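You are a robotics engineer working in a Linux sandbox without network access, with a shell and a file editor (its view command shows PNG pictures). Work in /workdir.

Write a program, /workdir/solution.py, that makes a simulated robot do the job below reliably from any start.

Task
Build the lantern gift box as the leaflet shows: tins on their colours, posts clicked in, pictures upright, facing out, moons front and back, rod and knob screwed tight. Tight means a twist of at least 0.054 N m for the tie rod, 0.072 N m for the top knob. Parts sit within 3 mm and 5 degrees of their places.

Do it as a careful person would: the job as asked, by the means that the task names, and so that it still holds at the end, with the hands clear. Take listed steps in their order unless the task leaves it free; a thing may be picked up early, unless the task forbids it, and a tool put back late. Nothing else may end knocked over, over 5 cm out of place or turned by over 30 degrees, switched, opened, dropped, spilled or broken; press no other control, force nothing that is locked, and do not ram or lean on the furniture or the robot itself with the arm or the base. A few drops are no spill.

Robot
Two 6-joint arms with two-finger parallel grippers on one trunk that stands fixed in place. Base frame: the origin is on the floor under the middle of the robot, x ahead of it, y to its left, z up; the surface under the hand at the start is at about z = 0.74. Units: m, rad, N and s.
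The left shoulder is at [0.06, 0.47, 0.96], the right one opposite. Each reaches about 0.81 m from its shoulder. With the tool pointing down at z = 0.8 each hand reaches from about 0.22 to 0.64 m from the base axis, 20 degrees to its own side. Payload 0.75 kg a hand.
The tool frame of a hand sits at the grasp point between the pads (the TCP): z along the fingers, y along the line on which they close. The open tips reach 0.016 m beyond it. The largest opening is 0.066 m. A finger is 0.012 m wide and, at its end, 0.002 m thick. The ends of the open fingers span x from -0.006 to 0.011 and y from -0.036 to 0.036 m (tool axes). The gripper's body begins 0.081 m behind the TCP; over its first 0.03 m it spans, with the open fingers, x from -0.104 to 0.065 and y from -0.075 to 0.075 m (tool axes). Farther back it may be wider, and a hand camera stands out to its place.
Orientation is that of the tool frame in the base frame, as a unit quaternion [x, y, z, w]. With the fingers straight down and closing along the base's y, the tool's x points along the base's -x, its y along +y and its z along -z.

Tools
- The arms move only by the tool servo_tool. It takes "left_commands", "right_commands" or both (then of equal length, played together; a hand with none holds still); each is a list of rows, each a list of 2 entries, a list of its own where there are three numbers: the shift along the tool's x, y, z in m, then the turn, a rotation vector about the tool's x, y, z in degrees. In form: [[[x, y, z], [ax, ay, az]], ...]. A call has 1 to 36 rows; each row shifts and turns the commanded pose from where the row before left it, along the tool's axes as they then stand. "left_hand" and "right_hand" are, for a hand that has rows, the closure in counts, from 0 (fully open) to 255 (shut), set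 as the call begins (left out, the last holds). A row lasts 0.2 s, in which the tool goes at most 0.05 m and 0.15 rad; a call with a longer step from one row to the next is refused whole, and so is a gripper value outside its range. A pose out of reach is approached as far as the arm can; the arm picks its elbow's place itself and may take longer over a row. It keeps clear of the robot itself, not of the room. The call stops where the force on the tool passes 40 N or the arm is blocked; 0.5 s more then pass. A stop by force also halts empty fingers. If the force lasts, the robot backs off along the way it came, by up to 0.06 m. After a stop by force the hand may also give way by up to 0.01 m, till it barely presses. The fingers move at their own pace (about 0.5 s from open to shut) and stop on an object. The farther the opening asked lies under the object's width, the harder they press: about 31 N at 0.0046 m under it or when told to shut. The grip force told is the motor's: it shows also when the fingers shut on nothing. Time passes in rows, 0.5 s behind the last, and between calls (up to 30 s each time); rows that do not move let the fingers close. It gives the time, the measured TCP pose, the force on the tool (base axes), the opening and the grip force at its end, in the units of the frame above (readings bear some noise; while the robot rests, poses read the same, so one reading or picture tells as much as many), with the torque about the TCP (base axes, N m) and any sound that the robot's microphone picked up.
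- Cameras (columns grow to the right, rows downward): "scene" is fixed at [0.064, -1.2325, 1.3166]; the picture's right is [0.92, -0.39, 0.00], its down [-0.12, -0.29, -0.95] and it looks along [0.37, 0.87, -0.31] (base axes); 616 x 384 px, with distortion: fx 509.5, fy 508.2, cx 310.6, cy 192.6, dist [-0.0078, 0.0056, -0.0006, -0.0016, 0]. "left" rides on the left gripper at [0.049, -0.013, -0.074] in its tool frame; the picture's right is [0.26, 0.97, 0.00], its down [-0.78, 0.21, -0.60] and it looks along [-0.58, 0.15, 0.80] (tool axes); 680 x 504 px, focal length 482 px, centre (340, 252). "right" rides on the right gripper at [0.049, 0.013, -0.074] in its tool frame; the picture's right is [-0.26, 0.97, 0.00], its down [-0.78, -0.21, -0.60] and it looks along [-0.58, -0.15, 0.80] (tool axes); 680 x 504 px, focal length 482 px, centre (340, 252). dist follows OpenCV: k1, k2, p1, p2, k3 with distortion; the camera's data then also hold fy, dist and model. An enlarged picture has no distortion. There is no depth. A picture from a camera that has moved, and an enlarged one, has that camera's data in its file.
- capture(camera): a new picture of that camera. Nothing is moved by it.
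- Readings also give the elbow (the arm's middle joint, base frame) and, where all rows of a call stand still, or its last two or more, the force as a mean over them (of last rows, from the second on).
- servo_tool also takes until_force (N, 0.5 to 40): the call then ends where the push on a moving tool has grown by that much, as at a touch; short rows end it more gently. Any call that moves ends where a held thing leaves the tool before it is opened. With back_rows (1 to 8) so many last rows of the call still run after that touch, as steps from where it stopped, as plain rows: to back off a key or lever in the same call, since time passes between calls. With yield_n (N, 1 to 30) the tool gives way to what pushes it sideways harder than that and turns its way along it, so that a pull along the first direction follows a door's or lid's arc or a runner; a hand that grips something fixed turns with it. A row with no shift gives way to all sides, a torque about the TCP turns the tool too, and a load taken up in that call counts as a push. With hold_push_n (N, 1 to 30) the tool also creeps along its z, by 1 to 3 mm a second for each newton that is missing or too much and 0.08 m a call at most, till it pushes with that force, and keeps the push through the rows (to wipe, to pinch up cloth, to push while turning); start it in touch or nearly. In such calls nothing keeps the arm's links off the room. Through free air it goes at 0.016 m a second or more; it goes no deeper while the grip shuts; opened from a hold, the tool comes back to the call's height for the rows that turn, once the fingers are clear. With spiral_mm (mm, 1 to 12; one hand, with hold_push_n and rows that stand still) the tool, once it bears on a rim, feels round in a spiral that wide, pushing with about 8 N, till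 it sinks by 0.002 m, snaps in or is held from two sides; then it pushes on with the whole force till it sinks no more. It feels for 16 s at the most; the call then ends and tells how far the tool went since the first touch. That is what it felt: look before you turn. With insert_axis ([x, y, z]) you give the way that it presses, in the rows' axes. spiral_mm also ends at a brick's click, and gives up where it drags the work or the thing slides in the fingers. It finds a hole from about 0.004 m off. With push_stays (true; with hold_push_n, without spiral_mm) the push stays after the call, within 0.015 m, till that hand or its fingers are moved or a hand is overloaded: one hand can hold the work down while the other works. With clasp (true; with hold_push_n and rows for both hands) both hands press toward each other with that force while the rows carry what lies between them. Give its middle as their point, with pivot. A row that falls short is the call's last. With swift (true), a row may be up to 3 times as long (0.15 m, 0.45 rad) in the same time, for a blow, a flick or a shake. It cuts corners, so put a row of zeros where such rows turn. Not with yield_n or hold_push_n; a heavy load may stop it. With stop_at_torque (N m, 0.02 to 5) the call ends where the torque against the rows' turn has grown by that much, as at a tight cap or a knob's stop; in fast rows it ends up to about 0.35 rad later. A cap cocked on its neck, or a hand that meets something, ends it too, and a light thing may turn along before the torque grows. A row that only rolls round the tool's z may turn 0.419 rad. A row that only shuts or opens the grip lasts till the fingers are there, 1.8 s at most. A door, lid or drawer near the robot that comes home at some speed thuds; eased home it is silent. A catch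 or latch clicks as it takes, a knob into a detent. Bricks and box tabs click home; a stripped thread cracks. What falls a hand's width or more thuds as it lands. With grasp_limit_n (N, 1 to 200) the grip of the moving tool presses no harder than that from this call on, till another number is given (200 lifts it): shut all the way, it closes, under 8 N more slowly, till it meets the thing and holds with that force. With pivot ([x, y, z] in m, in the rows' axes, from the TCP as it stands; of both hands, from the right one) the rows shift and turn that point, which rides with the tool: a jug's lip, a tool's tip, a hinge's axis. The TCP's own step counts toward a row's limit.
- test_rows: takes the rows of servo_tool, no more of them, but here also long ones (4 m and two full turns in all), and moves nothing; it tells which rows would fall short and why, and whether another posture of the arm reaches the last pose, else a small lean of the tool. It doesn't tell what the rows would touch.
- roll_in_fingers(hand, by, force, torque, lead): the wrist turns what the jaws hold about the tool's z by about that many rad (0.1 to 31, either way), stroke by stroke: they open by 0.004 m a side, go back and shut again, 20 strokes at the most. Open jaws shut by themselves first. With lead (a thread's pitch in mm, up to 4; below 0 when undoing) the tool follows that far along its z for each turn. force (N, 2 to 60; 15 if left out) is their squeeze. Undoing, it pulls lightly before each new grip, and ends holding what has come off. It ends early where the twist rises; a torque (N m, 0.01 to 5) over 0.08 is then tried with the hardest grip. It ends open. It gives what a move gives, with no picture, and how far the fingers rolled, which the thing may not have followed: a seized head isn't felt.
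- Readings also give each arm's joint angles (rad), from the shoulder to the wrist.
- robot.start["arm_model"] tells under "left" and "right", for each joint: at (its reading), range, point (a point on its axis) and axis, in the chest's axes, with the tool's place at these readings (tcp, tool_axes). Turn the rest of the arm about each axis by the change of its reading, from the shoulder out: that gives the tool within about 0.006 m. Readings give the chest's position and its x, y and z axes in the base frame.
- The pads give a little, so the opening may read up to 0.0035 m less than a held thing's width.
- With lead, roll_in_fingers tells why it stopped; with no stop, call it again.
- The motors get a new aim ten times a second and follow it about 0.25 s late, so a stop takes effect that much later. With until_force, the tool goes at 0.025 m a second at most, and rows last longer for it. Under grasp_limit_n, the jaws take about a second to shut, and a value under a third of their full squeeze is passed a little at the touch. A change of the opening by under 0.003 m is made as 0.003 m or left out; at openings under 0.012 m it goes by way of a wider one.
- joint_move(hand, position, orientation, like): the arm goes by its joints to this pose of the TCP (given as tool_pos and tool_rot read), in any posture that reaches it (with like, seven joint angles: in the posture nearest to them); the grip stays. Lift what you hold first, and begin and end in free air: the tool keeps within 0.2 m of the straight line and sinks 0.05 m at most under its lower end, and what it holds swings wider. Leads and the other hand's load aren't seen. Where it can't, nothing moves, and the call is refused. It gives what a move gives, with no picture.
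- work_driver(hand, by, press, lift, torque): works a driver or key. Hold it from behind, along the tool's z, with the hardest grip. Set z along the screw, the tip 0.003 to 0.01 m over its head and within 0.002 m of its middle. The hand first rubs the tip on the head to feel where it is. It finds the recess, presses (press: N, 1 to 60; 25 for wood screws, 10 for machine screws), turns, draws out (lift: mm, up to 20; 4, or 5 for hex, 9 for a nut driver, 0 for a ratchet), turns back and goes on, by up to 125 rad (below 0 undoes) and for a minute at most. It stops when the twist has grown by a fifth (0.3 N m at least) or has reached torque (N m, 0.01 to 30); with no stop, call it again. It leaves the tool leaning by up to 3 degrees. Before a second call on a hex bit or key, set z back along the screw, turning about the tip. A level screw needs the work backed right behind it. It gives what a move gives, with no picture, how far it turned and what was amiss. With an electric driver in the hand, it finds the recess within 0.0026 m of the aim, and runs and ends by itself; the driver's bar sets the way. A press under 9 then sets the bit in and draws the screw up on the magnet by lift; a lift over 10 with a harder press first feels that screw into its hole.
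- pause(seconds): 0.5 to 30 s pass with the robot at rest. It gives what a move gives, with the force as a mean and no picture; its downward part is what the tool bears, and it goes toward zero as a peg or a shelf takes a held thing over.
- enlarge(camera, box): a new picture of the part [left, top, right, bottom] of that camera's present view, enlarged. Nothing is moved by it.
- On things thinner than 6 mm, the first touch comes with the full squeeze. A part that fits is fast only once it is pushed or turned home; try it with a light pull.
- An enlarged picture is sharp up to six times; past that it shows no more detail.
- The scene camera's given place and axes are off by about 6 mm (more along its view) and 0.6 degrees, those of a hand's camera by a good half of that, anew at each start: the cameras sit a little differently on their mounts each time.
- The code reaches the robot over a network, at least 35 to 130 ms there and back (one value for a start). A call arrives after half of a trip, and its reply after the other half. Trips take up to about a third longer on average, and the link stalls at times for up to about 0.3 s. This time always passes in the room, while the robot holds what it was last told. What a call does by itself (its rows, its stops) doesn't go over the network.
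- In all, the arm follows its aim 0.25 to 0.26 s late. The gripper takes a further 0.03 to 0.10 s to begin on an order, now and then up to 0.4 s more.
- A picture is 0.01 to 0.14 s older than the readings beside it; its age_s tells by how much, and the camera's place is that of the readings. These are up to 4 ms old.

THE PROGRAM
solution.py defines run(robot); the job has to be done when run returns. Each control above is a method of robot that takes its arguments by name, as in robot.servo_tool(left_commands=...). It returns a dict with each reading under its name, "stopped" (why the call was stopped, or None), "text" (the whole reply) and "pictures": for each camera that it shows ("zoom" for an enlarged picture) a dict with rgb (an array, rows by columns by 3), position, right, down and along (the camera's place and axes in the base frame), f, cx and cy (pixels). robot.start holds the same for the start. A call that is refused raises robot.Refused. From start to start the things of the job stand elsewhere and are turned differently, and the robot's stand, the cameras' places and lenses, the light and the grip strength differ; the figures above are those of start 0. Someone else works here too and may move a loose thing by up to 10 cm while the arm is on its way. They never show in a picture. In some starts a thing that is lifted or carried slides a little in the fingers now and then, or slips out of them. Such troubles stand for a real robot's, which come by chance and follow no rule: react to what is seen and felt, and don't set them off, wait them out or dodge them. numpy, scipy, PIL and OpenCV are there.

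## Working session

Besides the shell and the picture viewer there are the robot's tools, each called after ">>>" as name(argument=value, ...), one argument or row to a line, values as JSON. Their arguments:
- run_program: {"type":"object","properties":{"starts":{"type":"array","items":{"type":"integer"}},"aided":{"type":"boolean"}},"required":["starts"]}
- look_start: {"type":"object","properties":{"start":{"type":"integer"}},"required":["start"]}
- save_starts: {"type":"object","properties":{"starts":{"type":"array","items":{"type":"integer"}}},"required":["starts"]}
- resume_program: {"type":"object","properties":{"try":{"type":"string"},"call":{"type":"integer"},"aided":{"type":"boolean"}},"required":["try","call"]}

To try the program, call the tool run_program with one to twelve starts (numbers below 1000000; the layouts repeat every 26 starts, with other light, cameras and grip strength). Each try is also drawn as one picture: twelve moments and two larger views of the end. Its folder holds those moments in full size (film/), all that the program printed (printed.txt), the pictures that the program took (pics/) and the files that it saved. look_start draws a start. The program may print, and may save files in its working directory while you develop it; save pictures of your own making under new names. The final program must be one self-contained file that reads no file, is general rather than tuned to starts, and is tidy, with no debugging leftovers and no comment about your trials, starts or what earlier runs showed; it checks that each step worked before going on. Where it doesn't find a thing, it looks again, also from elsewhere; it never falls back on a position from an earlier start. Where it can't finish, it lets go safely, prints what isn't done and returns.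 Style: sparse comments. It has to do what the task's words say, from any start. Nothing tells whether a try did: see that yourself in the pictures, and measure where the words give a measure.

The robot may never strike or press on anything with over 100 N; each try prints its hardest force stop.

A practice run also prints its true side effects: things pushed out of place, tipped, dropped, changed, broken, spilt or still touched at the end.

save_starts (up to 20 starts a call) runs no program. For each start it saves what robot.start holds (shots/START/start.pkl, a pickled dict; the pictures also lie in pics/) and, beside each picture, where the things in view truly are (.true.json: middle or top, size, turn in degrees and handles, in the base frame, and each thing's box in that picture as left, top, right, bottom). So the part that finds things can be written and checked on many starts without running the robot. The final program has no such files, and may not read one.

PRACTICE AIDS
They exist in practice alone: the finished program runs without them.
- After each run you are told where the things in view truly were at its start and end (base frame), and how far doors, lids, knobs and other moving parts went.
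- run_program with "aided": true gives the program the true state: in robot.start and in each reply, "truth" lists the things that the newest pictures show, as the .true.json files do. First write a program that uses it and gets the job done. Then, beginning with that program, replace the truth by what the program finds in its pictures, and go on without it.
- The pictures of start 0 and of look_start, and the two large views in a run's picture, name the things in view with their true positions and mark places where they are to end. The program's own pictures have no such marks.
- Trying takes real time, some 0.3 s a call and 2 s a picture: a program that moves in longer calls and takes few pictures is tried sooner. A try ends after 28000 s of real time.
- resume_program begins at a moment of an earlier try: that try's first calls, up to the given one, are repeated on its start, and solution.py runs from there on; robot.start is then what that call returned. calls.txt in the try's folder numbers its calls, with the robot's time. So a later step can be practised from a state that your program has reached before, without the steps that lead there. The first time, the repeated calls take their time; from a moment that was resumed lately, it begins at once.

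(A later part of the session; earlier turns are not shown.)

```bash
cd /workdir && cat src/f_find.py
```

```text
# ---------------------------------------------------------------- finding the kit

RACK_REGION = ((0.42, 0.66), (0.05, 0.38))
BASE_REGION = ((0.38, 0.70), (-0.22, 0.10))
TRAY_REGION = ((0.26, 0.72), (-0.60, -0.08))
NOOKS = ((0.3, 0.22), (0.3, 0.42), (0.48, 0.25), (0.62, 0.44), (0.46, 0.0), (0.63, 0.0), (0.28, -0.2), (0.5, -0.25))
COLOURS = ("orange", "green", "purple", "white")


def middle_of(region, height=0.03):
    return np.r_[np.mean(region, 1), TABLE + height]


def around(point, reach):
    return [(x - reach, x + reach) for x in point[:2]]


class Kit(Cell):
    """Knows the parts, and finds them on the table."""

    def __init__(self, robot):
        super().__init__(robot)

        def stock(name, shape, width, slots):
            return [Part(name, shape, width, slot, self.rack) for slot in slots]
        self.base, self.rack = Body("base", base_shape()), Body("rack", rack_shape())
        self.tins, self.posts = stock("tin", tin_shape(), 40, TIN_SLOTS), stock("post", post_shape(), 18, POST_SLOTS)
        self.panels, (self.rod,) = stock("panel", panel_shape(), 2, PANEL_SLOTS), stock("rod", rod_shape(), 12, [ROD_SLOT])
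        self.roofs = [Part(name, roof_shape(*size), 2 * size[3]) for name, size in (("large roof", LARGE_ROOF), ("small roof", SMALL_ROOF))]
        self.knob = Part("knob", knob_shape(), 29)
        self.wells = self.front = self.moons = self.rack_home = None

    def discover(self, arm, body, yaws, region, hidden=()):
        """Finds the base or the rack anew, which needs no calibrated arm."""
        self.calibration.forget(body)
        self.rest(arm.mate)
        before, middle, targets = body.T, middle_of(region, 0.05), self.family(body, ["panel"])
        stances = [level(0, 0, body.place[2], yaw * DEG) for yaw in yaws]
        scene = [other for other in self.scene if other not in hidden]

        def guesses(view):
            yield from self.candidates([view], body, scene, stances, region, 0.006)
            for reach in (40, 120):
                body.T = before
                Loose(body, 1, 1).hunt([view], targets, scene, (reach, reach, 0), (0, 0, 18), 12)
                yield body.T
        for azimuth in arm.heading(middle) - arm.sign * np.array([0, 25, -25, 45]):
            view = self.look(arm, middle, azimuth + np.array([0, 15, -15, 35, -35]), (0.42, 0.37, 0.3), (0, 10, 20), [*hidden, *self.family(body)])
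            if not self.calibration.knows(arm):
                self.measure_mount(arm, [view])
            for body.T in guesses(view):
                if self.sight(arm, view, body, targets, 46, 0.55, hidden):
                    self.calibration.solve()
                    return view
            body.T = before
        raise Missing(body, "is nowhere to be seen")

    def relocate(self, body):
        """Finds the base or the rack near where it was, turned much the same way."""
        arm = self.left if body is self.rack or self.right.load is not None else self.right
        self.discover(arm, body, yaw_of(body.T) / DEG + np.arange(-30, 31, 5), around(body.place, 0.14))

    def calibrate(self, arm, body, targets, focus, looks, least):
        """Sights a landmark from several sides; returns the views in which it was found."""
        views, failed = [], False
        for azimuths, distance, tilts in looks:
            try:
                view = self.look(arm, apply(body.T, focus), azimuths, (distance, distance + 0.05, distance + 0.12), tilts)
            except NoView:
                continue
            if self.sight(arm, view, body, targets, 60):
                self.calibration.solve()
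                views.append(view)
            elif failed:
                raise Missing(body)
            else:
                failed = True
        if len(views) < least:
            raise Missing(body, "isn't clearly seen")
        return views

    def survey_rack(self):
        arm, rack, views = self.left, self.rack, []
        targets = [rack, self.rod] + self.tins + self.posts + self.panels[:2]
        if not self.calibration.knows(arm):
            unknown = Body("unknown", Shape().box((380, 0, 740), (750, 520, 970)))
            rack.T, self.things = level(*middle_of(RACK_REGION, 0)), [unknown] + targets + self.panels[2:]
            views.append(self.discover(arm, rack, range(-21, 22, 3), RACK_REGION, [unknown]))
        self.things = targets + self.panels[2:]
        looks = [((-85, -70), 0.33, (10,)), ((-40,), 0.3, (30, 20)), ((15, 0), 0.36, (25, 10)), ((-25,), 0.33, (0,))]
        views += self.calibrate(arm, rack, targets, (-0.02, 0, 0.08), looks, 3)
        self.measure_mount(arm, views)
        self.calibration.solve()
        patch = np.array(square(8, TIN_HEIGHT) + [p for z in (35, 50, 74) for p in square(14.4, z) + ring(20.4, z, 2)[1::2]]) * MM
        self.tins = [self.tins[i] for i in self.sort_colours(arm, rack, [apply(tin.pose, patch) for tin in self.tins])]
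        face = np.array([(-1.6, y, z) for y in (-45, -35, 35, 45) for z in (70, 90, 105, 115)]) * MM
        for (blue,) in self.tally(arm, rack, ["blue"], [apply(panel.pose, face) for panel in self.panels]):
            if np.diff(np.sort(blue))[1] > 0.25:
                self.moons = [self.panels[i] for i in np.argsort(blue)[2:]]
                for panel in self.panels:
                    panel.shape = panel_shape("moon" if panel in self.moons else "blossoms")
                return

    def survey_base(self):
        arm, base, views = self.right, self.base, []
        if not self.calibration.knows(arm):
            base.T, self.things = level(*middle_of(BASE_REGION, FEET)), self.family(self.rack) + [base]
            views.append(self.discover(arm, base, range(0, 90, 5), BASE_REGION))
        self.rest(self.left)
        looks = [((100, 85), 0.3, (10, 20)), ((-5, 10), 0.3, (20, 10)), ((50,), 0.24, (35, 25)), ((45,), 0.28, (0, 10))]
        views += self.calibrate(arm, base, [base], EZ * DECK * MM, looks, 3)
        self.measure_mount(arm, views)
        self.calibration.solve()
        self.orient_base()
        self.rest(arm)
        self.calibrate(self.left, base, [base], EZ * DECK * MM, [((-70, -55, -45), 0.32, (15, 25, 35)), ((-95, -85, -60), 0.34, (25, 35, 15, 45))], 1)
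        self.rest(self.left)

    def orient_base(self):
        """Finds each colour's well. The front, with the label, is the side of the orange and the green one."""
        wells = np.array(square(WELL, DECK - WELL_DEPTH)) * MM
        floors = [apply(self.base.pose, well + np.array(square(3, WELL_DEPTH + 0.5)) * MM) for well in wells]
        self.wells = wells[self.sort_colours(self.right, self.base, floors)]
        self.front = unit((self.wells[0] + self.wells[1]) * [1, 1, 0])
        if norm(self.front) < 0.5:
            raise Missing(self.base, "isn't coloured as in the leaflet")

    def tally(self, arm, body, colours, patches):
        """The share of each colour in each patch of points on a body, from ever more views."""
        shares, counts, points = np.zeros((len(colours), len(patches))), np.zeros(len(patches)), np.vstack(patches)
        for n, turn in enumerate((0, 15, -15, 40, -40)):
            azimuths = arm.heading(points.mean(0)) + turn + np.array([0, 10, -10])
            view = self.look(arm, points, azimuths, (0.3, 0.35, 0.26)) if n else arm.capture()
            for i, P in enumerate(patches):
                P = P[view.clear(P, self.scene, margin=0.0)]
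                if len(P):
                    counts[i] += len(P)
                    shares[:, i] += [view.shows(colour, P).sum() for colour in colours]
            if counts.min() >= 3:
                note("   tally", colours, (shares / counts).round(2).tolist(), counts)  #dbg
                yield shares / counts
        raise Missing(body, "doesn't show its colours")

    def sort_colours(self, arm, body, patches):
        """Which of four patches has each of the tins' colours."""
        for shares in self.tally(arm, body, COLOURS[:3], patches):
            scores = sorted((shares[range(3), order[:3]].sum(), order) for order in itertools.permutations(range(4)))
            if scores[-1][0] - scores[-2][0] > 0.25:
                return list(scores[-1][1])

    def follow_rack(self, view):
        """The rack is light and shifts a little whenever something is drawn from it."""
        rack, before, targets = self.rack, self.rack.T, self.family(self.rack, ["panel"])
        self.calibration.forget(rack)
        loose = Loose(rack, (2, 2, 0.3), (0.05, 0.05, 1))
        starts = [before] + loose.guesses([view], targets, self.scene, (9, 9, 0), (0, 0, 3))
        hits, share = best_fit([view], targets, [loose], self.scene, starts).support()
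        note("   rack", hits, round(share, 2), untwist(inv(before) @ rack.T) / spread(1, 1))  #dbg
        rack.T = level(*rack.place[:2], before[2, 3], yaw_of(rack.T)) if hits > 60 and share > 0.45 else before

    def confirm(self, arm, part):
        """Makes sure that a thing is within a few millimetres of where it is thought to be, and measures it anew if it is loose."""
        view, before, stocked = arm.capture(), part.T, part.parent is self.rack
        if stocked:
            self.follow_rack(view)
        middle = frame(part.shape.ball[0], part.pose[:3, :3].T)
        if stocked and part.name == "panel":
            Loose(part, 1, 1).hunt([view], [part], self.scene, (0, 5, 0), (0, 6, 0), 8)
        else:
            Loose(part, 1, 1, middle).hunt([view], [part], self.scene, (6, 6, 0), 0, 4)
        fit = Fit([view], [part], [Loose(part, (2, 2, 0.7), (0.5, 0.5, 1.5 if part.pose[2, 2] > 0.9 else 5), middle)], self.scene, (10, 6, 3, 2))
        hits, share = fit.support()
        note("   confirm", part.name, fit.support(), untwist(inv(before) @ part.T) / spread(1, 1))  #dbg
        snap(view, self.family(self.rack) if stocked else [part], self.scene, "take")  #dbg
        found = hits > 25 and share > (0.35 if part.parent else 0.5)
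        if not found or part.parent or part in (self.base, self.rack):
            part.T = before
        if not found:
            raise Missing(part)

    def seated(self, arm, part):
        """Whether the part shows in its place on the base."""
        view, box = arm.capture(), [body for body in self.family(self.base, ("tin", "panel")) if body is not part]
        loose = [Loose(part, 1, 1), Loose(self.base, (2, 2, 0.5), (0.1, 0.1, 1))]
        fit = Fit([view], [part] + box, loose, self.scene, (8, 5, 3, 2))
        (hits, share), offset = fit.support([part]), loose[0].offset
        note("   seated", part.name, (hits, round(share, 2)), offset / spread(1, 1), loose[1].offset / spread(1, 1))  #dbg
        snap(view, [part] + box, self.scene, "seated")  #dbg
        fit.undo()
        return hits > 15 and share > 0.35 and norm(offset[:3]) < 0.003

    def glance(self, arm, part, turn=0):
        points = apply(part.pose, part.shape.skin[::max(1, len(part.shape.skin) // 40)])
        self.rest(arm.mate)
        azimuths = arm.heading(part.place) + turn + np.array([0, 20, -20, 40, -40, 60, -60])
        self.travel(arm, self.viewpoint(arm, points, azimuths, (0.26, 0.32), (15, 30, 5), [part]), still=4)

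    def find_part(self, part):
        """Looks for a part in its place on the base, and then all over the table."""
        arm = self.left if part.slot is not None else self.right
        arm.grip(0.066)
        if part.goal is not None and norm((self.base.pose @ part.goal)[:2, 3] - part.place[:2]) < 0.04:
            part.parent, part.T = self.base, part.goal
            for turn in (-30, 30):
                self.glance(arm, part, turn)
                if self.seated(arm, part):
                    return
        if part.slot is not None:
            self.relocate(self.base)
            self.relocate(self.rack)
            self.find_loose(part)
        elif part is self.knob:
            self.find_knob()
        else:
            self.find_roofs([part])

    def find_loose(self, part):
        """Looks for something from the rack around where it was last, and then farther and farther away."""
        part.attach(None)
        last = part.T
        nearest = part.middle[:2]
        for point in [nearest] + sorted(NOOKS, key=lambda nook: norm(nook - nearest)):
            for spread_out in (30, 50):
                arm, patch = self.left if point[1] > -0.08 else self.right, np.array(square(0.04, TABLE + 0.04, *point))
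                self.rest(arm.mate)
                views = [self.look(arm, patch, arm.heading(patch.mean(0)) + side * (spread_out + np.array([0, -15, 15, -30])),
                                   (0.3, 0.35, 0.26), (0, -15, 10, 20), [part], True) for side in (-1, 1)]
                found, point = self.study(views, part, last)
                if found:
                    return
                if point is None:
                    break
        raise Trouble(f"the {part.name} is nowhere to be seen")

    def clearance(self, part):
        """How far a loose part is from resting on anything; below zero if it sinks in."""
        skin, others = apply(part.T, part.shape.skin), [other for other in self.things + [self.room] if other is not part]
        if any(norm(other.middle - part.middle) < 0.012 for other in others):
            return -np.inf
        return min([skin[:, 2].min() - TABLE] + [other.shape.gap(other.shape.unsunk(apply(inv(other.pose), skin)), 0.01) for other in others])

    def chances(self, views, part, last, blobs):
        """Poses from which to fit a loose part: as it was, in holes, on blobs of its colour, and standing or lying near those."""
        scene, core = [self.room] + self.things, frame(part.shape.core)

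        def near(T, shift, turn, pivot=None):
            part.T = T
            return Loose(part, 1, 1, pivot).guesses(views, [part], scene, shift, turn, 6)
        yield [last] + near(last, (15, 15, 15), 0, core)
        for body in (self.rack, self.base):
            for T in [body.pose @ frame(floor) for name, floor, *_ in body.shape.holes if name == part.name]:
                if views[1].inside(views[1].project(apply(T, part.shape.core)), 40):
                    yield [T] + near(T, 0, (15, 15, 0)) + near(shifted(T, EZ * 0.007), (8, 8, 0), (25, 25, 0))
        for _, T in blobs:
            yield [start for P in self.postures(part, T, last, False) for start in [P] + near(P, 12, 0, core)]
        stances = [rot(EZ * yaw * DEG) @ rot(EY * np.pi / 2) for yaw in range(0, 180, 30)] + [np.eye(3)]
        for T, z, R in itertools.product([T for score, T in blobs if score > 0.2] + [last], (0, 0.029), stances):
            height = TABLE + z - ((part.shape.skin - part.shape.core) @ R[2]).min()
            yield near(frame((*(T @ core)[:2, 3], height), R) @ inv(core), (21, 21, 0), (0, 0, 15), core @ frame(R=R.T))

    def study(self, views, part, last):
        """Fits a loose part where it may stand, lean or lie. Tells whether it is found, else where a closer look may pay."""
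        scene, core = [self.room] + self.things, frame(part.shape.core)
        colour = COLOURS[self.tins.index(part)] if part in self.tins else {"post": "dark", "rod": "gold", "panel": "painted"}[part.name]
        blobs, loose = self.sift(views, part, colour, scene), [Loose(part, 5, 8, core), Loose(views[1].camera, 1, 0.2)]
        best = nothing = (-np.inf, 0, 0, last)

        def fitted(starts):
            fit = best_fit(views, [part], loose, scene, starts, (14, 10, 7, 5, 3, 2))
            note("   study", part.name, fit.fits, fit.support(), part.middle / MM, part.T[:3, 2], round(self.clearance(part) / MM, 1))  #dbg
            return (fit.worth(0.35), *fit.support(), part.T) if abs(self.clearance(part)) < 0.006 else nothing
        for starts in self.chances(views, part, last, blobs):
            best = max(best, fitted(starts), key=lambda fit: fit[0])
            if best[0] > 4 and best[2] > 0.7:
                break
        worth, hits, share, part.T = max(best, fitted(self.postures(part, best[3], last)), key=lambda fit: fit[0] - 0.5 * (fit is best))
        self.stats = worth, hits, share  #dbg
        note("   blobs", [(round(float(s), 2), (T @ core)[:3, 3] / MM) for s, T in blobs], hits, share)  #dbg
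        for view in views: snap(view, [part], scene, "loose")  #dbg
        if hits < 70 or share < 0.5 or worth < 2.5:
            part.T = last
            return False, (blobs[0][1] @ core)[:2, 3] if blobs and blobs[0][0] > 0.2 else None
        for name, floor, *_ in self.rack.shape.holes:
            if name == part.name and norm(apply(self.rack.T, floor) - part.place) < 0.007 and part.T[2, 2] > 0.997:
                part.parent, part.slot = self.rack, frame(floor)
                part.T = part.slot
                break
        return True, None

    @staticmethod
    def postures(part, T, last, flips=True):
        """The poses that give a part the same outline; first the one that has its foot nearest to where that was."""
        core, flat = frame(part.shape.core), part.name == "panel"
        rolls = {"panel": (0, 180), "post": (0, 30, 60)}.get(part.name, (0,))
        poses = [(T if flat or flips else belly_down(T)) @ core @ frame(R=rot(EX * flip * DEG) @ rot(EZ * roll * DEG)) @ inv(core)
                 for flip in range(0, 360 if flips else 1, 90 if flat else 180) for roll in rolls]
        foot = np.array([EY, -EY]) * (0.06 if flat else 0.0)
        return sorted(poses, key=lambda P: norm((apply(P, foot) - apply(last, foot))[:, :2]) - 0.01 * P[2, 2])

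    def tray_views(self):
        """Ever more views of the table on the right, to begin with two."""
        views = []
        for azimuth, point in ((20, (0.54, -0.28)), (-10, (0.5, -0.36)), (50, (0.46, -0.22)), (-30, (0.42, -0.46)), (10, (0.56, -0.46)), (60, (0.34, -0.3))):
            views.append(self.look(self.right, (*point, TABLE), (azimuth, azimuth + 15, azimuth - 15), (0.42, 0.36), keep=True))
            if len(views) > 1:
                yield views

    def find_roofs(self, roofs):
        self.things = [body for body in self.things if body not in roofs]
        stances = [level(0, 0, TABLE + TRAY_TOP * MM, yaw * DEG) for yaw in range(0, 90, 5)]
        for views in self.tray_views():
            for roof in [roof for roof in roofs if roof not in self.things]:
                scene, roof.parent = [roof, self.room] + self.things, None
                for roof.T in self.candidates(views, roof, scene, stances, TRAY_REGION, 0.006):
                    Loose(roof, 1, 1).hunt(views, [roof], scene, (15, 15, 0), (0, 0, 9))
                    fit = Fit(views, [roof], [Loose(roof, (4, 4, 6), (1, 1, 3))], scene, (12, 8, 5, 3, 2))
                    note("   roof", roof.name, fit.support(), roof.place, yaw_of(roof.T) / DEG, rotvec(roof.T)[:2] / DEG)  #dbg
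                    for view in views: snap(view, [roof], scene, "roof")  #dbg
                    if fit.support()[0] > 100 and fit.support()[1] > 0.55:
                        self.things.append(roof)
                        break
            if all(roof in self.things for roof in roofs):
                return
        raise Trouble("a roof is nowhere to be seen")

    def find_knob(self):
        knob, stances = self.knob, self.knob_stances(60)
        self.things = [body for body in self.things if body is not knob]
        knob.parent = None
        for views in self.tray_views():
            for T in self.candidates(views, knob, [self.room] + self.things, stances, TRAY_REGION, 0.005, 2):
                if self.study_knob(apply(T, KNOB_MIDDLE)):
                    return
        raise Trouble("the knob is nowhere to be seen")

    @staticmethod
    def knob_stances(step):
        lying = [rot(EZ * yaw * DEG) @ rot(EY * np.pi / 2) for yaw in range(0, 360, step)]
        return [frame(EZ * (TABLE + 0.02) - R @ KNOB_MIDDLE, R) for R in [np.eye(3)] + lying]

    def study_knob(self, point):
        """Finds out from close by whether the knob stands or lies there, and how."""
        arm, knob = self.right, self.knob
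        views = [self.look(arm, point, arm.heading(point) + side * np.array([35, 20, 50]), (0.2, 0.24), (10, 20, 0), keep=True) for side in (-1, 1)]
        fits, scene = [], [knob, self.room] + self.things
        for T in self.candidates(views, knob, scene, self.knob_stances(60), around(point, 0.015), 0.002, 1):
            for stance in self.knob_stances(30):
                knob.T = shifted(stance, apply(T, KNOB_MIDDLE) * [1, 1, 0])
                fit = Fit(views, [knob], [Loose(knob, 6, (15, 15, 0.01), frame(KNOB_MIDDLE))], scene, (16, 12, 8, 5, 3, 2))
                fits.append((*fit.support(), knob.T))
        hits, share, knob.T = max(fits, key=lambda fit: fit[0] * fit[1], default=(0, 0, knob.T))
        note("   knob", hits, share, apply(knob.T, KNOB_MIDDLE), knob.T[:3, 2], sorted(f[0] for f in fits)[::-1])  #dbg
        for view in views: snap(view, [knob], scene, "knob")  #dbg
        if hits > 40 and share > 0.5:
            self.things = [body for body in self.things if body is not knob] + [knob]
            return True
        return False
```

```bash
cd /workdir && cat src/e_cell.py
```

```text
# ---------------------------------------------------------------- moving about and looking

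class Cell:
    """Both arms and the things around them."""

    def __init__(self, robot):
        self.left, self.right = self.arms = Arm(robot, "left"), Arm(robot, "right")
        self.left.mate, self.right.mate = self.right, self.left
        self.calibration = Calibration(self.arms)
        self.room = Body("room", room_shape())
        self.things = []
        self.dice, self.stray = np.random.default_rng(0), 0.0

    @property
    def scene(self):
        return [self.room] + self.things + self.left.bodies + self.right.bodies

    def gap(self, arm, q, ignore=(), opening=None, limit=0.03, load=True, ghosts=()):
        """How near the arm, at these joint angles, and its load come to anything else."""
        T, points, axes = arm.chain.walk(q)
        hand = arm.hand.shape if opening is None else hand_shape(round(opening / MM))
        clouds = [apply(T, hand.skin), apply(T @ arm.camera.T, arm.camera.shape.skin)]
        if load and arm.load is not None:
            clouds.append(apply(T @ arm.load.T, arm.load.shape.skin))
        clouds += [apply(pose, link.shape.skin[::3]) for pose, link in zip(arm.link_poses(points, axes), arm.links)]
        others = [b for b in [*self.things, self.room, *arm.mate.bodies, *ghosts] if b is not arm.load and b not in ignore]
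        poses = [b.pose for b in others]
        middles = np.array([apply(pose, b.shape.ball[0]) for b, pose in zip(others, poses)])
        radii = np.array([b.shape.ball[1] for b in others])
        for P in clouds:
            lo, hi = P.min(0), P.max(0)
            limit = min(limit, lo[2] - TABLE)
            apart = np.linalg.norm(np.maximum(0, np.maximum(lo - middles, middles - hi)), axis=1) - radii
            for i in np.flatnonzero(apart < limit + 0.02):
                more = 0.015 if others[i] in arm.mate.bodies or others[i] in ghosts else 0.0
                limit = others[i].shape.gap(apply(inv(poses[i]), P), limit + more) - more
        return limit

    def room_for(self, body, pose, limit):
        """How near a body would come to other things at this pose."""
        return min(other.shape.gap(apply(inv(other.pose) @ pose, body.shape.skin), limit)
                   for other in self.things + [self.room] if not other.rides_on(body))

    def whim(self):
        """Breaks near ties another way each time that a step is tried again."""
        return 0.15 * self.stray * self.dice.uniform()

    def route(self, arm, goal, margin=0.022):
        """A joint path to the goal that keeps clear of everything."""
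        start = arm.q
        ends = [(arm.chain.pose(q)[:3, 3], self.gap(arm, q)) for q in (start, goal)]
        if min(self.gap(arm, goal, self.things), 0.01) < min(self.gap(arm, goal, self.things + arm.mate.bodies), 0.01):
            return None

        def leg(a, b):
            n = int(np.abs((b - a) * [0.6, 0.6, 0.5, 0.3, 0.3, 0.14]).sum() / 0.03) + 1
            return [a + (b - a) * (k + 1) / n for k in range(n)]

        @functools.lru_cache(None)
        def free(a, b):
            path = leg(np.array(a), np.array(b))
            for q in path[1::2] + path[::2]:
                p = arm.chain.pose(q)[:3, 3]
                need = min([margin] + [gap - 0.3 * abs(gap) - 0.001 + 0.15 * norm((p - end) * [1, 1, 0.2]) for end, gap in ends])
                if self.gap(arm, q, limit=margin + 1e-6) < need:
                    return False
            return True

        def raised(q, height, aside=(0, 0, 0)):
            T = shifted(arm.chain.pose(q), EZ * height + aside)
            inward = unit((arm.chain.shoulder - T[:3, 3]) * [1, 1, 0])
            upright = frame(T[:3, 3], swing(T[:3, 2], -EZ) @ T[:3, :3])
            for back, righted in itertools.product(np.arange(0, 0.2, 0.01), (0, 0.5, 1) if arm.chain.stretch(T) < 0.9 else (0,)):
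                found = arm.chain.solve(shifted(blend(T, upright, righted), inward * back), q[5])
                if found is not None:
                    return found
            return q

        def ways():
            yield []
            heights = (0, 0.05, 0.1, 0.16, 0.23)
            for a, b in sorted(itertools.product(heights, heights), key=sum)[1:]:
                yield [raised(q, h) for q, h in ((start, a), (goal, b)) if h]
            for n in range(240):
                (a, b, c), asides = self.dice.choice(heights, 3), self.dice.normal(0, 0.09, (3, 3)) * [1, 1, 0]
                middle = raised(start + self.dice.uniform() * (goal - start), c, asides[2])
                yield [raised(start, a, asides[0] * a * n / 30), middle, raised(goal, b, asides[1] * b * n / 30)]

        for vias in ways():
            stops = [start] + vias + [goal]
            if all(free(tuple(a), tuple(b)) for a, b in zip(stops, stops[1:])):
                return list(zip(stops, stops[1:]))
        return None

    def back_off(self, arm):
        """Lifts the hand, and what it holds, straight up till it is clear."""
        path = [arm.q]
        while len(path) < 22 and self.gap(arm, path[-1], arm.mate.bodies) < 0.011:
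            q = arm.chain.solve(shifted(arm.pose, EZ * 0.01 * len(path)), arm.q[5], 0.99)
            if q is None:
                break
            path.append(q)
        if len(path) > 1:
            arm.follow(path[1:], still=2)

    def rest(self, arm):
        goal = arm.solve(frame((0.3, 0.4 * arm.sign, 1.08), aim(-0.2 * arm.sign)), np.zeros(6))
        if np.abs(goal - arm.q).max() > 0.08:
            self.travel(arm, goal, 0, False)

    def travel(self, arm, goal, still=3, make_way=True):
        if goal is arm.q:
            return
        legs, path = self.route(arm, goal), []
        if legs is None and make_way:
            self.rest(arm.mate)
            legs = self.route(arm, goal) or self.route(arm, goal, 0.012)
        if legs is None:
            raise Trouble(f"no free way for the {arm.side} arm")
        for a, b in legs:
            poses = [arm.chain.pose(a + (b - a) * s) for s in np.linspace(0, 1, 7)]
            n = int(6 * max(np.linalg.norm(untwist(inv(A) @ B).reshape(2, 3) / [[0.04], [0.125]], axis=1).max()
                            for A, B in zip(poses, poses[1:]))) + 1
            path += [a + (b - a) * (k + 1) / n for k in range(n)] + [b]
        if arm.follow(path, still=still):
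            raise Trouble(f"the {arm.side} arm met something on its way")

    def viewpoint(self, arm, points, azimuths, distances=(0.27,), tilts=(10, 0, 25, 40), hidden=(), ghosts=(), stay=False):
        """Joint angles from which the arm's camera sees most of the points, for the first azimuths that serve."""
        points = np.reshape(points, (-1, 3))
        hand = Body("hand", arm.hand.shape)
        lens = View({"rgb": np.zeros((504, 680, 3), np.uint8), "f": 482.0, "cx": 340.0, "cy": 252.0}, Body("lens", None, arm.camera.T, hand))
        blockers = [b for b in [hand, self.room, *self.things, *arm.mate.bodies] if b not in hidden and b is not arm.load]
        options = [(0.0, arm.q)] if stay and norm(arm.camera.place - points.mean(0)) < max(distances) else []
        for (i, azimuth), (j, distance), (k, tilt) in itertools.product(*map(enumerate, (azimuths, distances, tilts))):
            R = aim((azimuth + self.stray) * DEG, tilt * DEG)
            q = arm.chain.solve(frame(points.mean(0) - R @ apply(arm.camera.T, EZ * distance), R), 0.0, 0.97)
            if q is not None:
                options.append((0.05 + 0.15 * i / len(azimuths) + 0.04 * j + 0.01 * k, q))
        best = (-np.inf, None)
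        for cost, q in sorted(options, key=lambda o: o[0]):
            if 1 - cost > best[0]:
                hand.T = arm.chain.pose(q)
                score = (lens.clear(points, blockers, margin=0.002) & lens.inside(lens.project(points), 35)).mean() - cost
                if score > best[0] and self.gap(arm, q, ghosts=ghosts) >= 0.022:
                    best = (score, q)
        if best[1] is None:
            raise NoView(f"the {arm.side} hand finds no place to look from")
        note("   viewpoint", round(best[0], 2), best[1] is arm.q, (arm.chain.pose(best[1]) @ arm.camera.T)[:3, 2:].T)  #dbg
        return best[1]

    def candidates(self, views, body, scene, stances, region, step, count=3):
        """The poses within a region where the pictures' colours suit the body, and what stands in it, best."""
        parts = [part for part in self.family(body) if part is not body] + [body]
        marks = [(colour, apply(inv(body.pose) @ part.pose, P), weight) for part in parts for colour, P, weight in part.shape.marks]
        if not marks:
            return
        (x0, x1), (y0, y1) = region
        places = np.array(list(itertools.product(np.arange(x0, x1, step), np.arange(y0, y1, step), [0.0])))
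        others = [other for other in scene if other not in parts]
        score = sum(view.scan(marks, others, stances, places, TABLE + 0.03) for view in views) / len(views)
        for other in others:
            if other in self.things:
                score[:, other.shape.distances(apply(inv(other.pose), places + EZ * (TABLE + 0.02))) < 0.4 * body.shape.ball[1]] = -1
        for _ in range(count):
            k, i = np.unravel_index(score.argmax(), score.shape)
            note("   candidate", body.name, round(score[k, i], 2), places[i] + stances[k][:3, 3], round(yaw_of(stances[k]) / DEG))  #dbg
            if score[k, i] < 0.15:
                return
            yield shifted(stances[k], places[i])
            score[:, np.linalg.norm(places - places[i], axis=1) < 3 * step] = -1

    def sift(self, views, part, colour, scene, count=4):
        """Scores and poses of a part, in any posture, where the pictures show its colour within its outline and not around it."""
        dice, middle, (P, weight) = self.dice, part.shape.core, part.shape.probes
        corners = np.vstack([hull.points for hull in part.shape.hulls]) - middle
        frees = [view.unhidden([body for body in scene if body is not part], TABLE + 0.036) for view in views]

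        def floor(R):
            return TABLE - (R[:, 2] @ corners.T).min(1)

        def rate(R, p, blur):
            points, height = P @ R.transpose(0, 2, 1) + p[:, None], p[:, 2] - floor(R)
            votes = [view.sample(view.project(points), free * view.vote(colour, blur)) @ weight for view, free in zip(views, frees)]
            return np.mean(votes, 0) - 20 * np.maximum(-height, 0) - 4 * np.maximum(height - 0.032, 0)
        seeds = []
        for view, free in zip(views, frees):
            chance = np.maximum(free * view.vote(colour), 1e-9).ravel().astype(float)
            rows, columns = np.unravel_index(dice.choice(len(chance), 6000, p=chance / chance.sum()), free.shape)
            R = Rotation.from_euler("ZY", np.c_[dice.uniform(0, 360, 6000), dice.uniform(-30, 200, 6000).clip(0, 90)], True).as_matrix()
            seeds.append((R, view.onto(np.c_[columns, rows], (floor(R) + dice.choice([0, 0.029], 6000))[:, None])))
        R, p = (np.concatenate(x) for x in zip(*seeds))
        best = np.argsort(-rate(R, p, 6))[:200]
        for scale in np.geomspace(12, 1.5, 14):
            R, p = np.repeat(R[best], 30, 0), np.repeat(p[best], 30, 0)
            step = dice.normal(0, spread(scale, scale), (len(p), 6)) * (dice.random((len(p), 6)) < 0.4) * (np.arange(len(p)) % 30 > 0)[:, None]
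            R, p = R @ Rotation.from_rotvec(step[:, 3:]).as_matrix(), p + (R @ step[:, :3, None])[..., 0]
            score = rate(R, p, max(2, scale / 2))
            best = score.reshape(-1, 30).argmax(1) + np.arange(0, len(p), 30)
        found = []
        for i in best[np.argsort(-score[best])]:
            T = frame(p[i] - R[i] @ middle, R[i])
            if score[i] > 0.08 and len(found) < count and all(norm(p[i] - apply(other, middle)) > 0.02 for _, other in found):
                found.append((score[i], T))
        return found

    def align(self, view, body, targets, scene, reach):
        """Turns a body about the camera so that the targets' edges lie roughly on the picture's."""
        rolls = np.arange(-6, 7, 1.5) * DEG if reach > 45 else (0.0,)
        shift, roll = view.slide(targets, scene, reach, rolls)
        turn = rot(np.array([-shift[1], shift[0], 0]) / view.f) @ rot(EZ * roll)
        camera = view.camera.pose
        body.T = rigid(body.T @ inv(body.pose) @ camera @ frame(R=turn) @ inv(camera) @ body.pose)

    def sight(self, arm, view, body, targets, reach=15, least=0.5, hidden=()):
        """Measures a landmark from the camera and hands that to the calibration."""
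        before, scene = body.T.copy(), [other for other in self.scene if other not in hidden]
        self.align(view, body, targets, scene, reach)
        loose = Loose(body, 20, 5, inv(body.pose) @ arm.camera.pose)
        fit = Fit([view], targets, [loose], scene, (12, 8, 5, 3, 2))
        hits, share = fit.support()
        good = hits > 60 and share > least
        note("   sight", arm.side, body.name, hits, round(share, 2), untwist(inv(before) @ body.T) / spread(1, 1))  #dbg
        snap(view, targets, scene, "sight")  #dbg
        moved = norm(body.place - before[:3, 3]) > (np.inf, 0.03, 0.008)[min(self.calibration.count(arm, body), 2)]
        if good and not moved:
            self.calibration.add(arm, body, fit.covariance(body))
        body.T = before
        if good and moved:
            raise Missing(body)
        return good

    def measure_mount(self, arm, views):
        """Finds the camera's place on the hand from where the open fingers show."""
        before, starts = arm.camera.T, []
        for depth in np.arange(-0.012, 0.013, 0.004):
            arm.camera.T = arm.mount @ frame(EZ * depth)
            shift = np.median([view.slide([arm.hand], [], 60)[0] for view in views], 0)
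            starts.append(arm.camera.T @ frame(np.r_[-shift / views[0].f * (0.1 - depth), 0]))
        loose = Loose(arm.camera, (3.5, 3.5, 5), 0.35)
        fit = best_fit(views, [arm.hand], [loose], [], starts, (8, 5, 3, 2, 1.5), 3)
        note("   mount", arm.side, untwist(inv(arm.mount) @ arm.camera.T) / spread(1, 1), fit.support(), fit.fits)  #dbg
        if fit.support()[1] > 0.8:
            self.calibration.mounts[arm] = arm.camera.T.copy(), fit.covariance(arm.camera) + np.diag(spread(0.3, 0.1) ** 2)
        else:
            arm.camera.T = before

    def look(self, arm, points, azimuths, distances, tilts=(10, 0, 25, 40), hidden=(), keep=False):
        self.travel(arm, self.viewpoint(arm, points, azimuths, distances, tilts, hidden), still=4)
        return arm.capture(keep)

    def choose(self, arm, part, options, opening, lift, release=None, good=0.007):
        """Of the options (cost, tool pose on the part, place for the part), the cheapest that the arm reaches with room to spare."""
        known = {}

        def hover(pose):
            """Around a lying part the fingertips may come right down to the table."""
            return 0.006 if pose[2, 2] < 0.5 else 0.0

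        def check(T, low, height, opening, ignore=()):
            key = T.tobytes()
            if key not in known:
                poses = [arm.chain.solve(shifted(T, EZ * h), 0.0, 0.98) for h in (low, height)]
                known[key] = None
                if all(q is not None for q in poses):
                    strain = 8 * abs(poses[0][3]) + 5 * abs(poses[0][5]) + 500 * max(0, arm.chain.stretch(shifted(T, EZ * height)) - 0.95)
                    known[key] = strain, functools.cache(lambda: min(self.gap(arm, q, [*ignore, *arm.mate.bodies], opening, good, load=False)
                                                                     for q in (poses[0], (3 * poses[0] + poses[1]) / 4)))
            return known[key]

        ranked = []
        for cost, G, place in options:
            pick = check(part.pose @ G, hover(part.pose), lift[0], opening)
            put = pick and (place is None and (0.0, lambda: good) or check(place @ G, hover(place), lift[1], release or opening, (part,)))
            if put:
                ranked.append((cost + pick[0] + put[0], pick[1], put[1], G, place))
        best = (np.inf, None)
        for cost, pick, put, G, place in sorted(ranked, key=lambda o: o[0]):
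            if cost >= best[0]:
                break
            if cost + 10000 * (good - pick()) < best[0]:
                room = min(pick(), put())
                cost += 10000 * (good - room) + 1000 * (room < 0.001)
                if room > 0.001 - 0.0003 * abs(self.stray) and cost < best[0]:
                    best = (cost, (G, place))
                    chosen = (round(cost), round(room / MM, 1), len(ranked))  #dbg
        if best[1] is None:
            raise NoGrip(f"no way to take the {part.name}")
        note("   choose", part.name, chosen, "pick z", (part.pose @ best[1][0])[:3, 2], "at", best[1][0][:3, 3] / MM)  #dbg
        return best[1]

    def family(self, body, but=()):
        return [other for other in self.things if other.rides_on(body) and other.name not in but]

    def watch(self, arm, part, floor=0.0):
        """Fits a held part and the box to both hands' pictures, also on the guess that either has slid; gives how well the part fits."""
        views, base, scene = [arm.mate.capture(), arm.capture()], self.base, self.scene
        self.calibration.forget(base)
        base.T = level(*base.place, yaw_of(base.T))
        box, before = self.family(base, ("tin", "panel")), (part.T, base.T)
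        in_hand = Loose(part, (4, 0.8, 4), (1.2, 4, 0.8), inv(part.T) @ frame(EZ * 0.008))
        on_table = [Loose(base, (3, 3, 1), (0.2, 0.2, 2)), Loose(arm.mate.hand, 1, 0.2)]
        best_fit(views, box, on_table, scene, [base.T] + on_table[0].guesses(views, box, scene, (14, 14, 0), (0, 0, 7), 7))
        starts = [part.T] + in_hand.guesses(views, [part], scene, (7, 0, 7), (0, 6, 0), 6, 2)
        part.T = shifted(part.T, arm.pose[2, :3] * -0.008)
        starts += in_hand.guesses(views, [part], scene, (16, 0, 16), (0, 20, 0), 10, 3)
        lowest = (base.pose @ part.goal)[2, 3] + floor - 0.003
        best_fit(views, [part], [in_hand], scene, starts, possible=lambda: part.place[2] > lowest)
        fit = Fit(views, [part] + box, [in_hand] + on_table, scene, (5, 3, 2))
        box_share, part_share = fit.support(box)[1], fit.support([part])[1]
        self.stats = [fit.support([part], v) for v in views], fit.support([part]), fit.support(box), best_fit.fits  #dbg
        note("   watch", part.name, [(h, round(s, 2)) for b in ([part], box) for v in views for h, s in [fit.support(b, v)]], best_fit.fits, untwist(before[0] @ inv(part.T)) / spread(1, 1), untwist(inv(before[1]) @ self.base.T) / spread(1, 1))  #dbg
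        for view in views: snap(view, [part] + box, self.scene, "watch")  #dbg
        arm.mate.update()
        if box_share < 0.3:
            part.T, base.T = before
            raise Missing(base)
        return part_share
```

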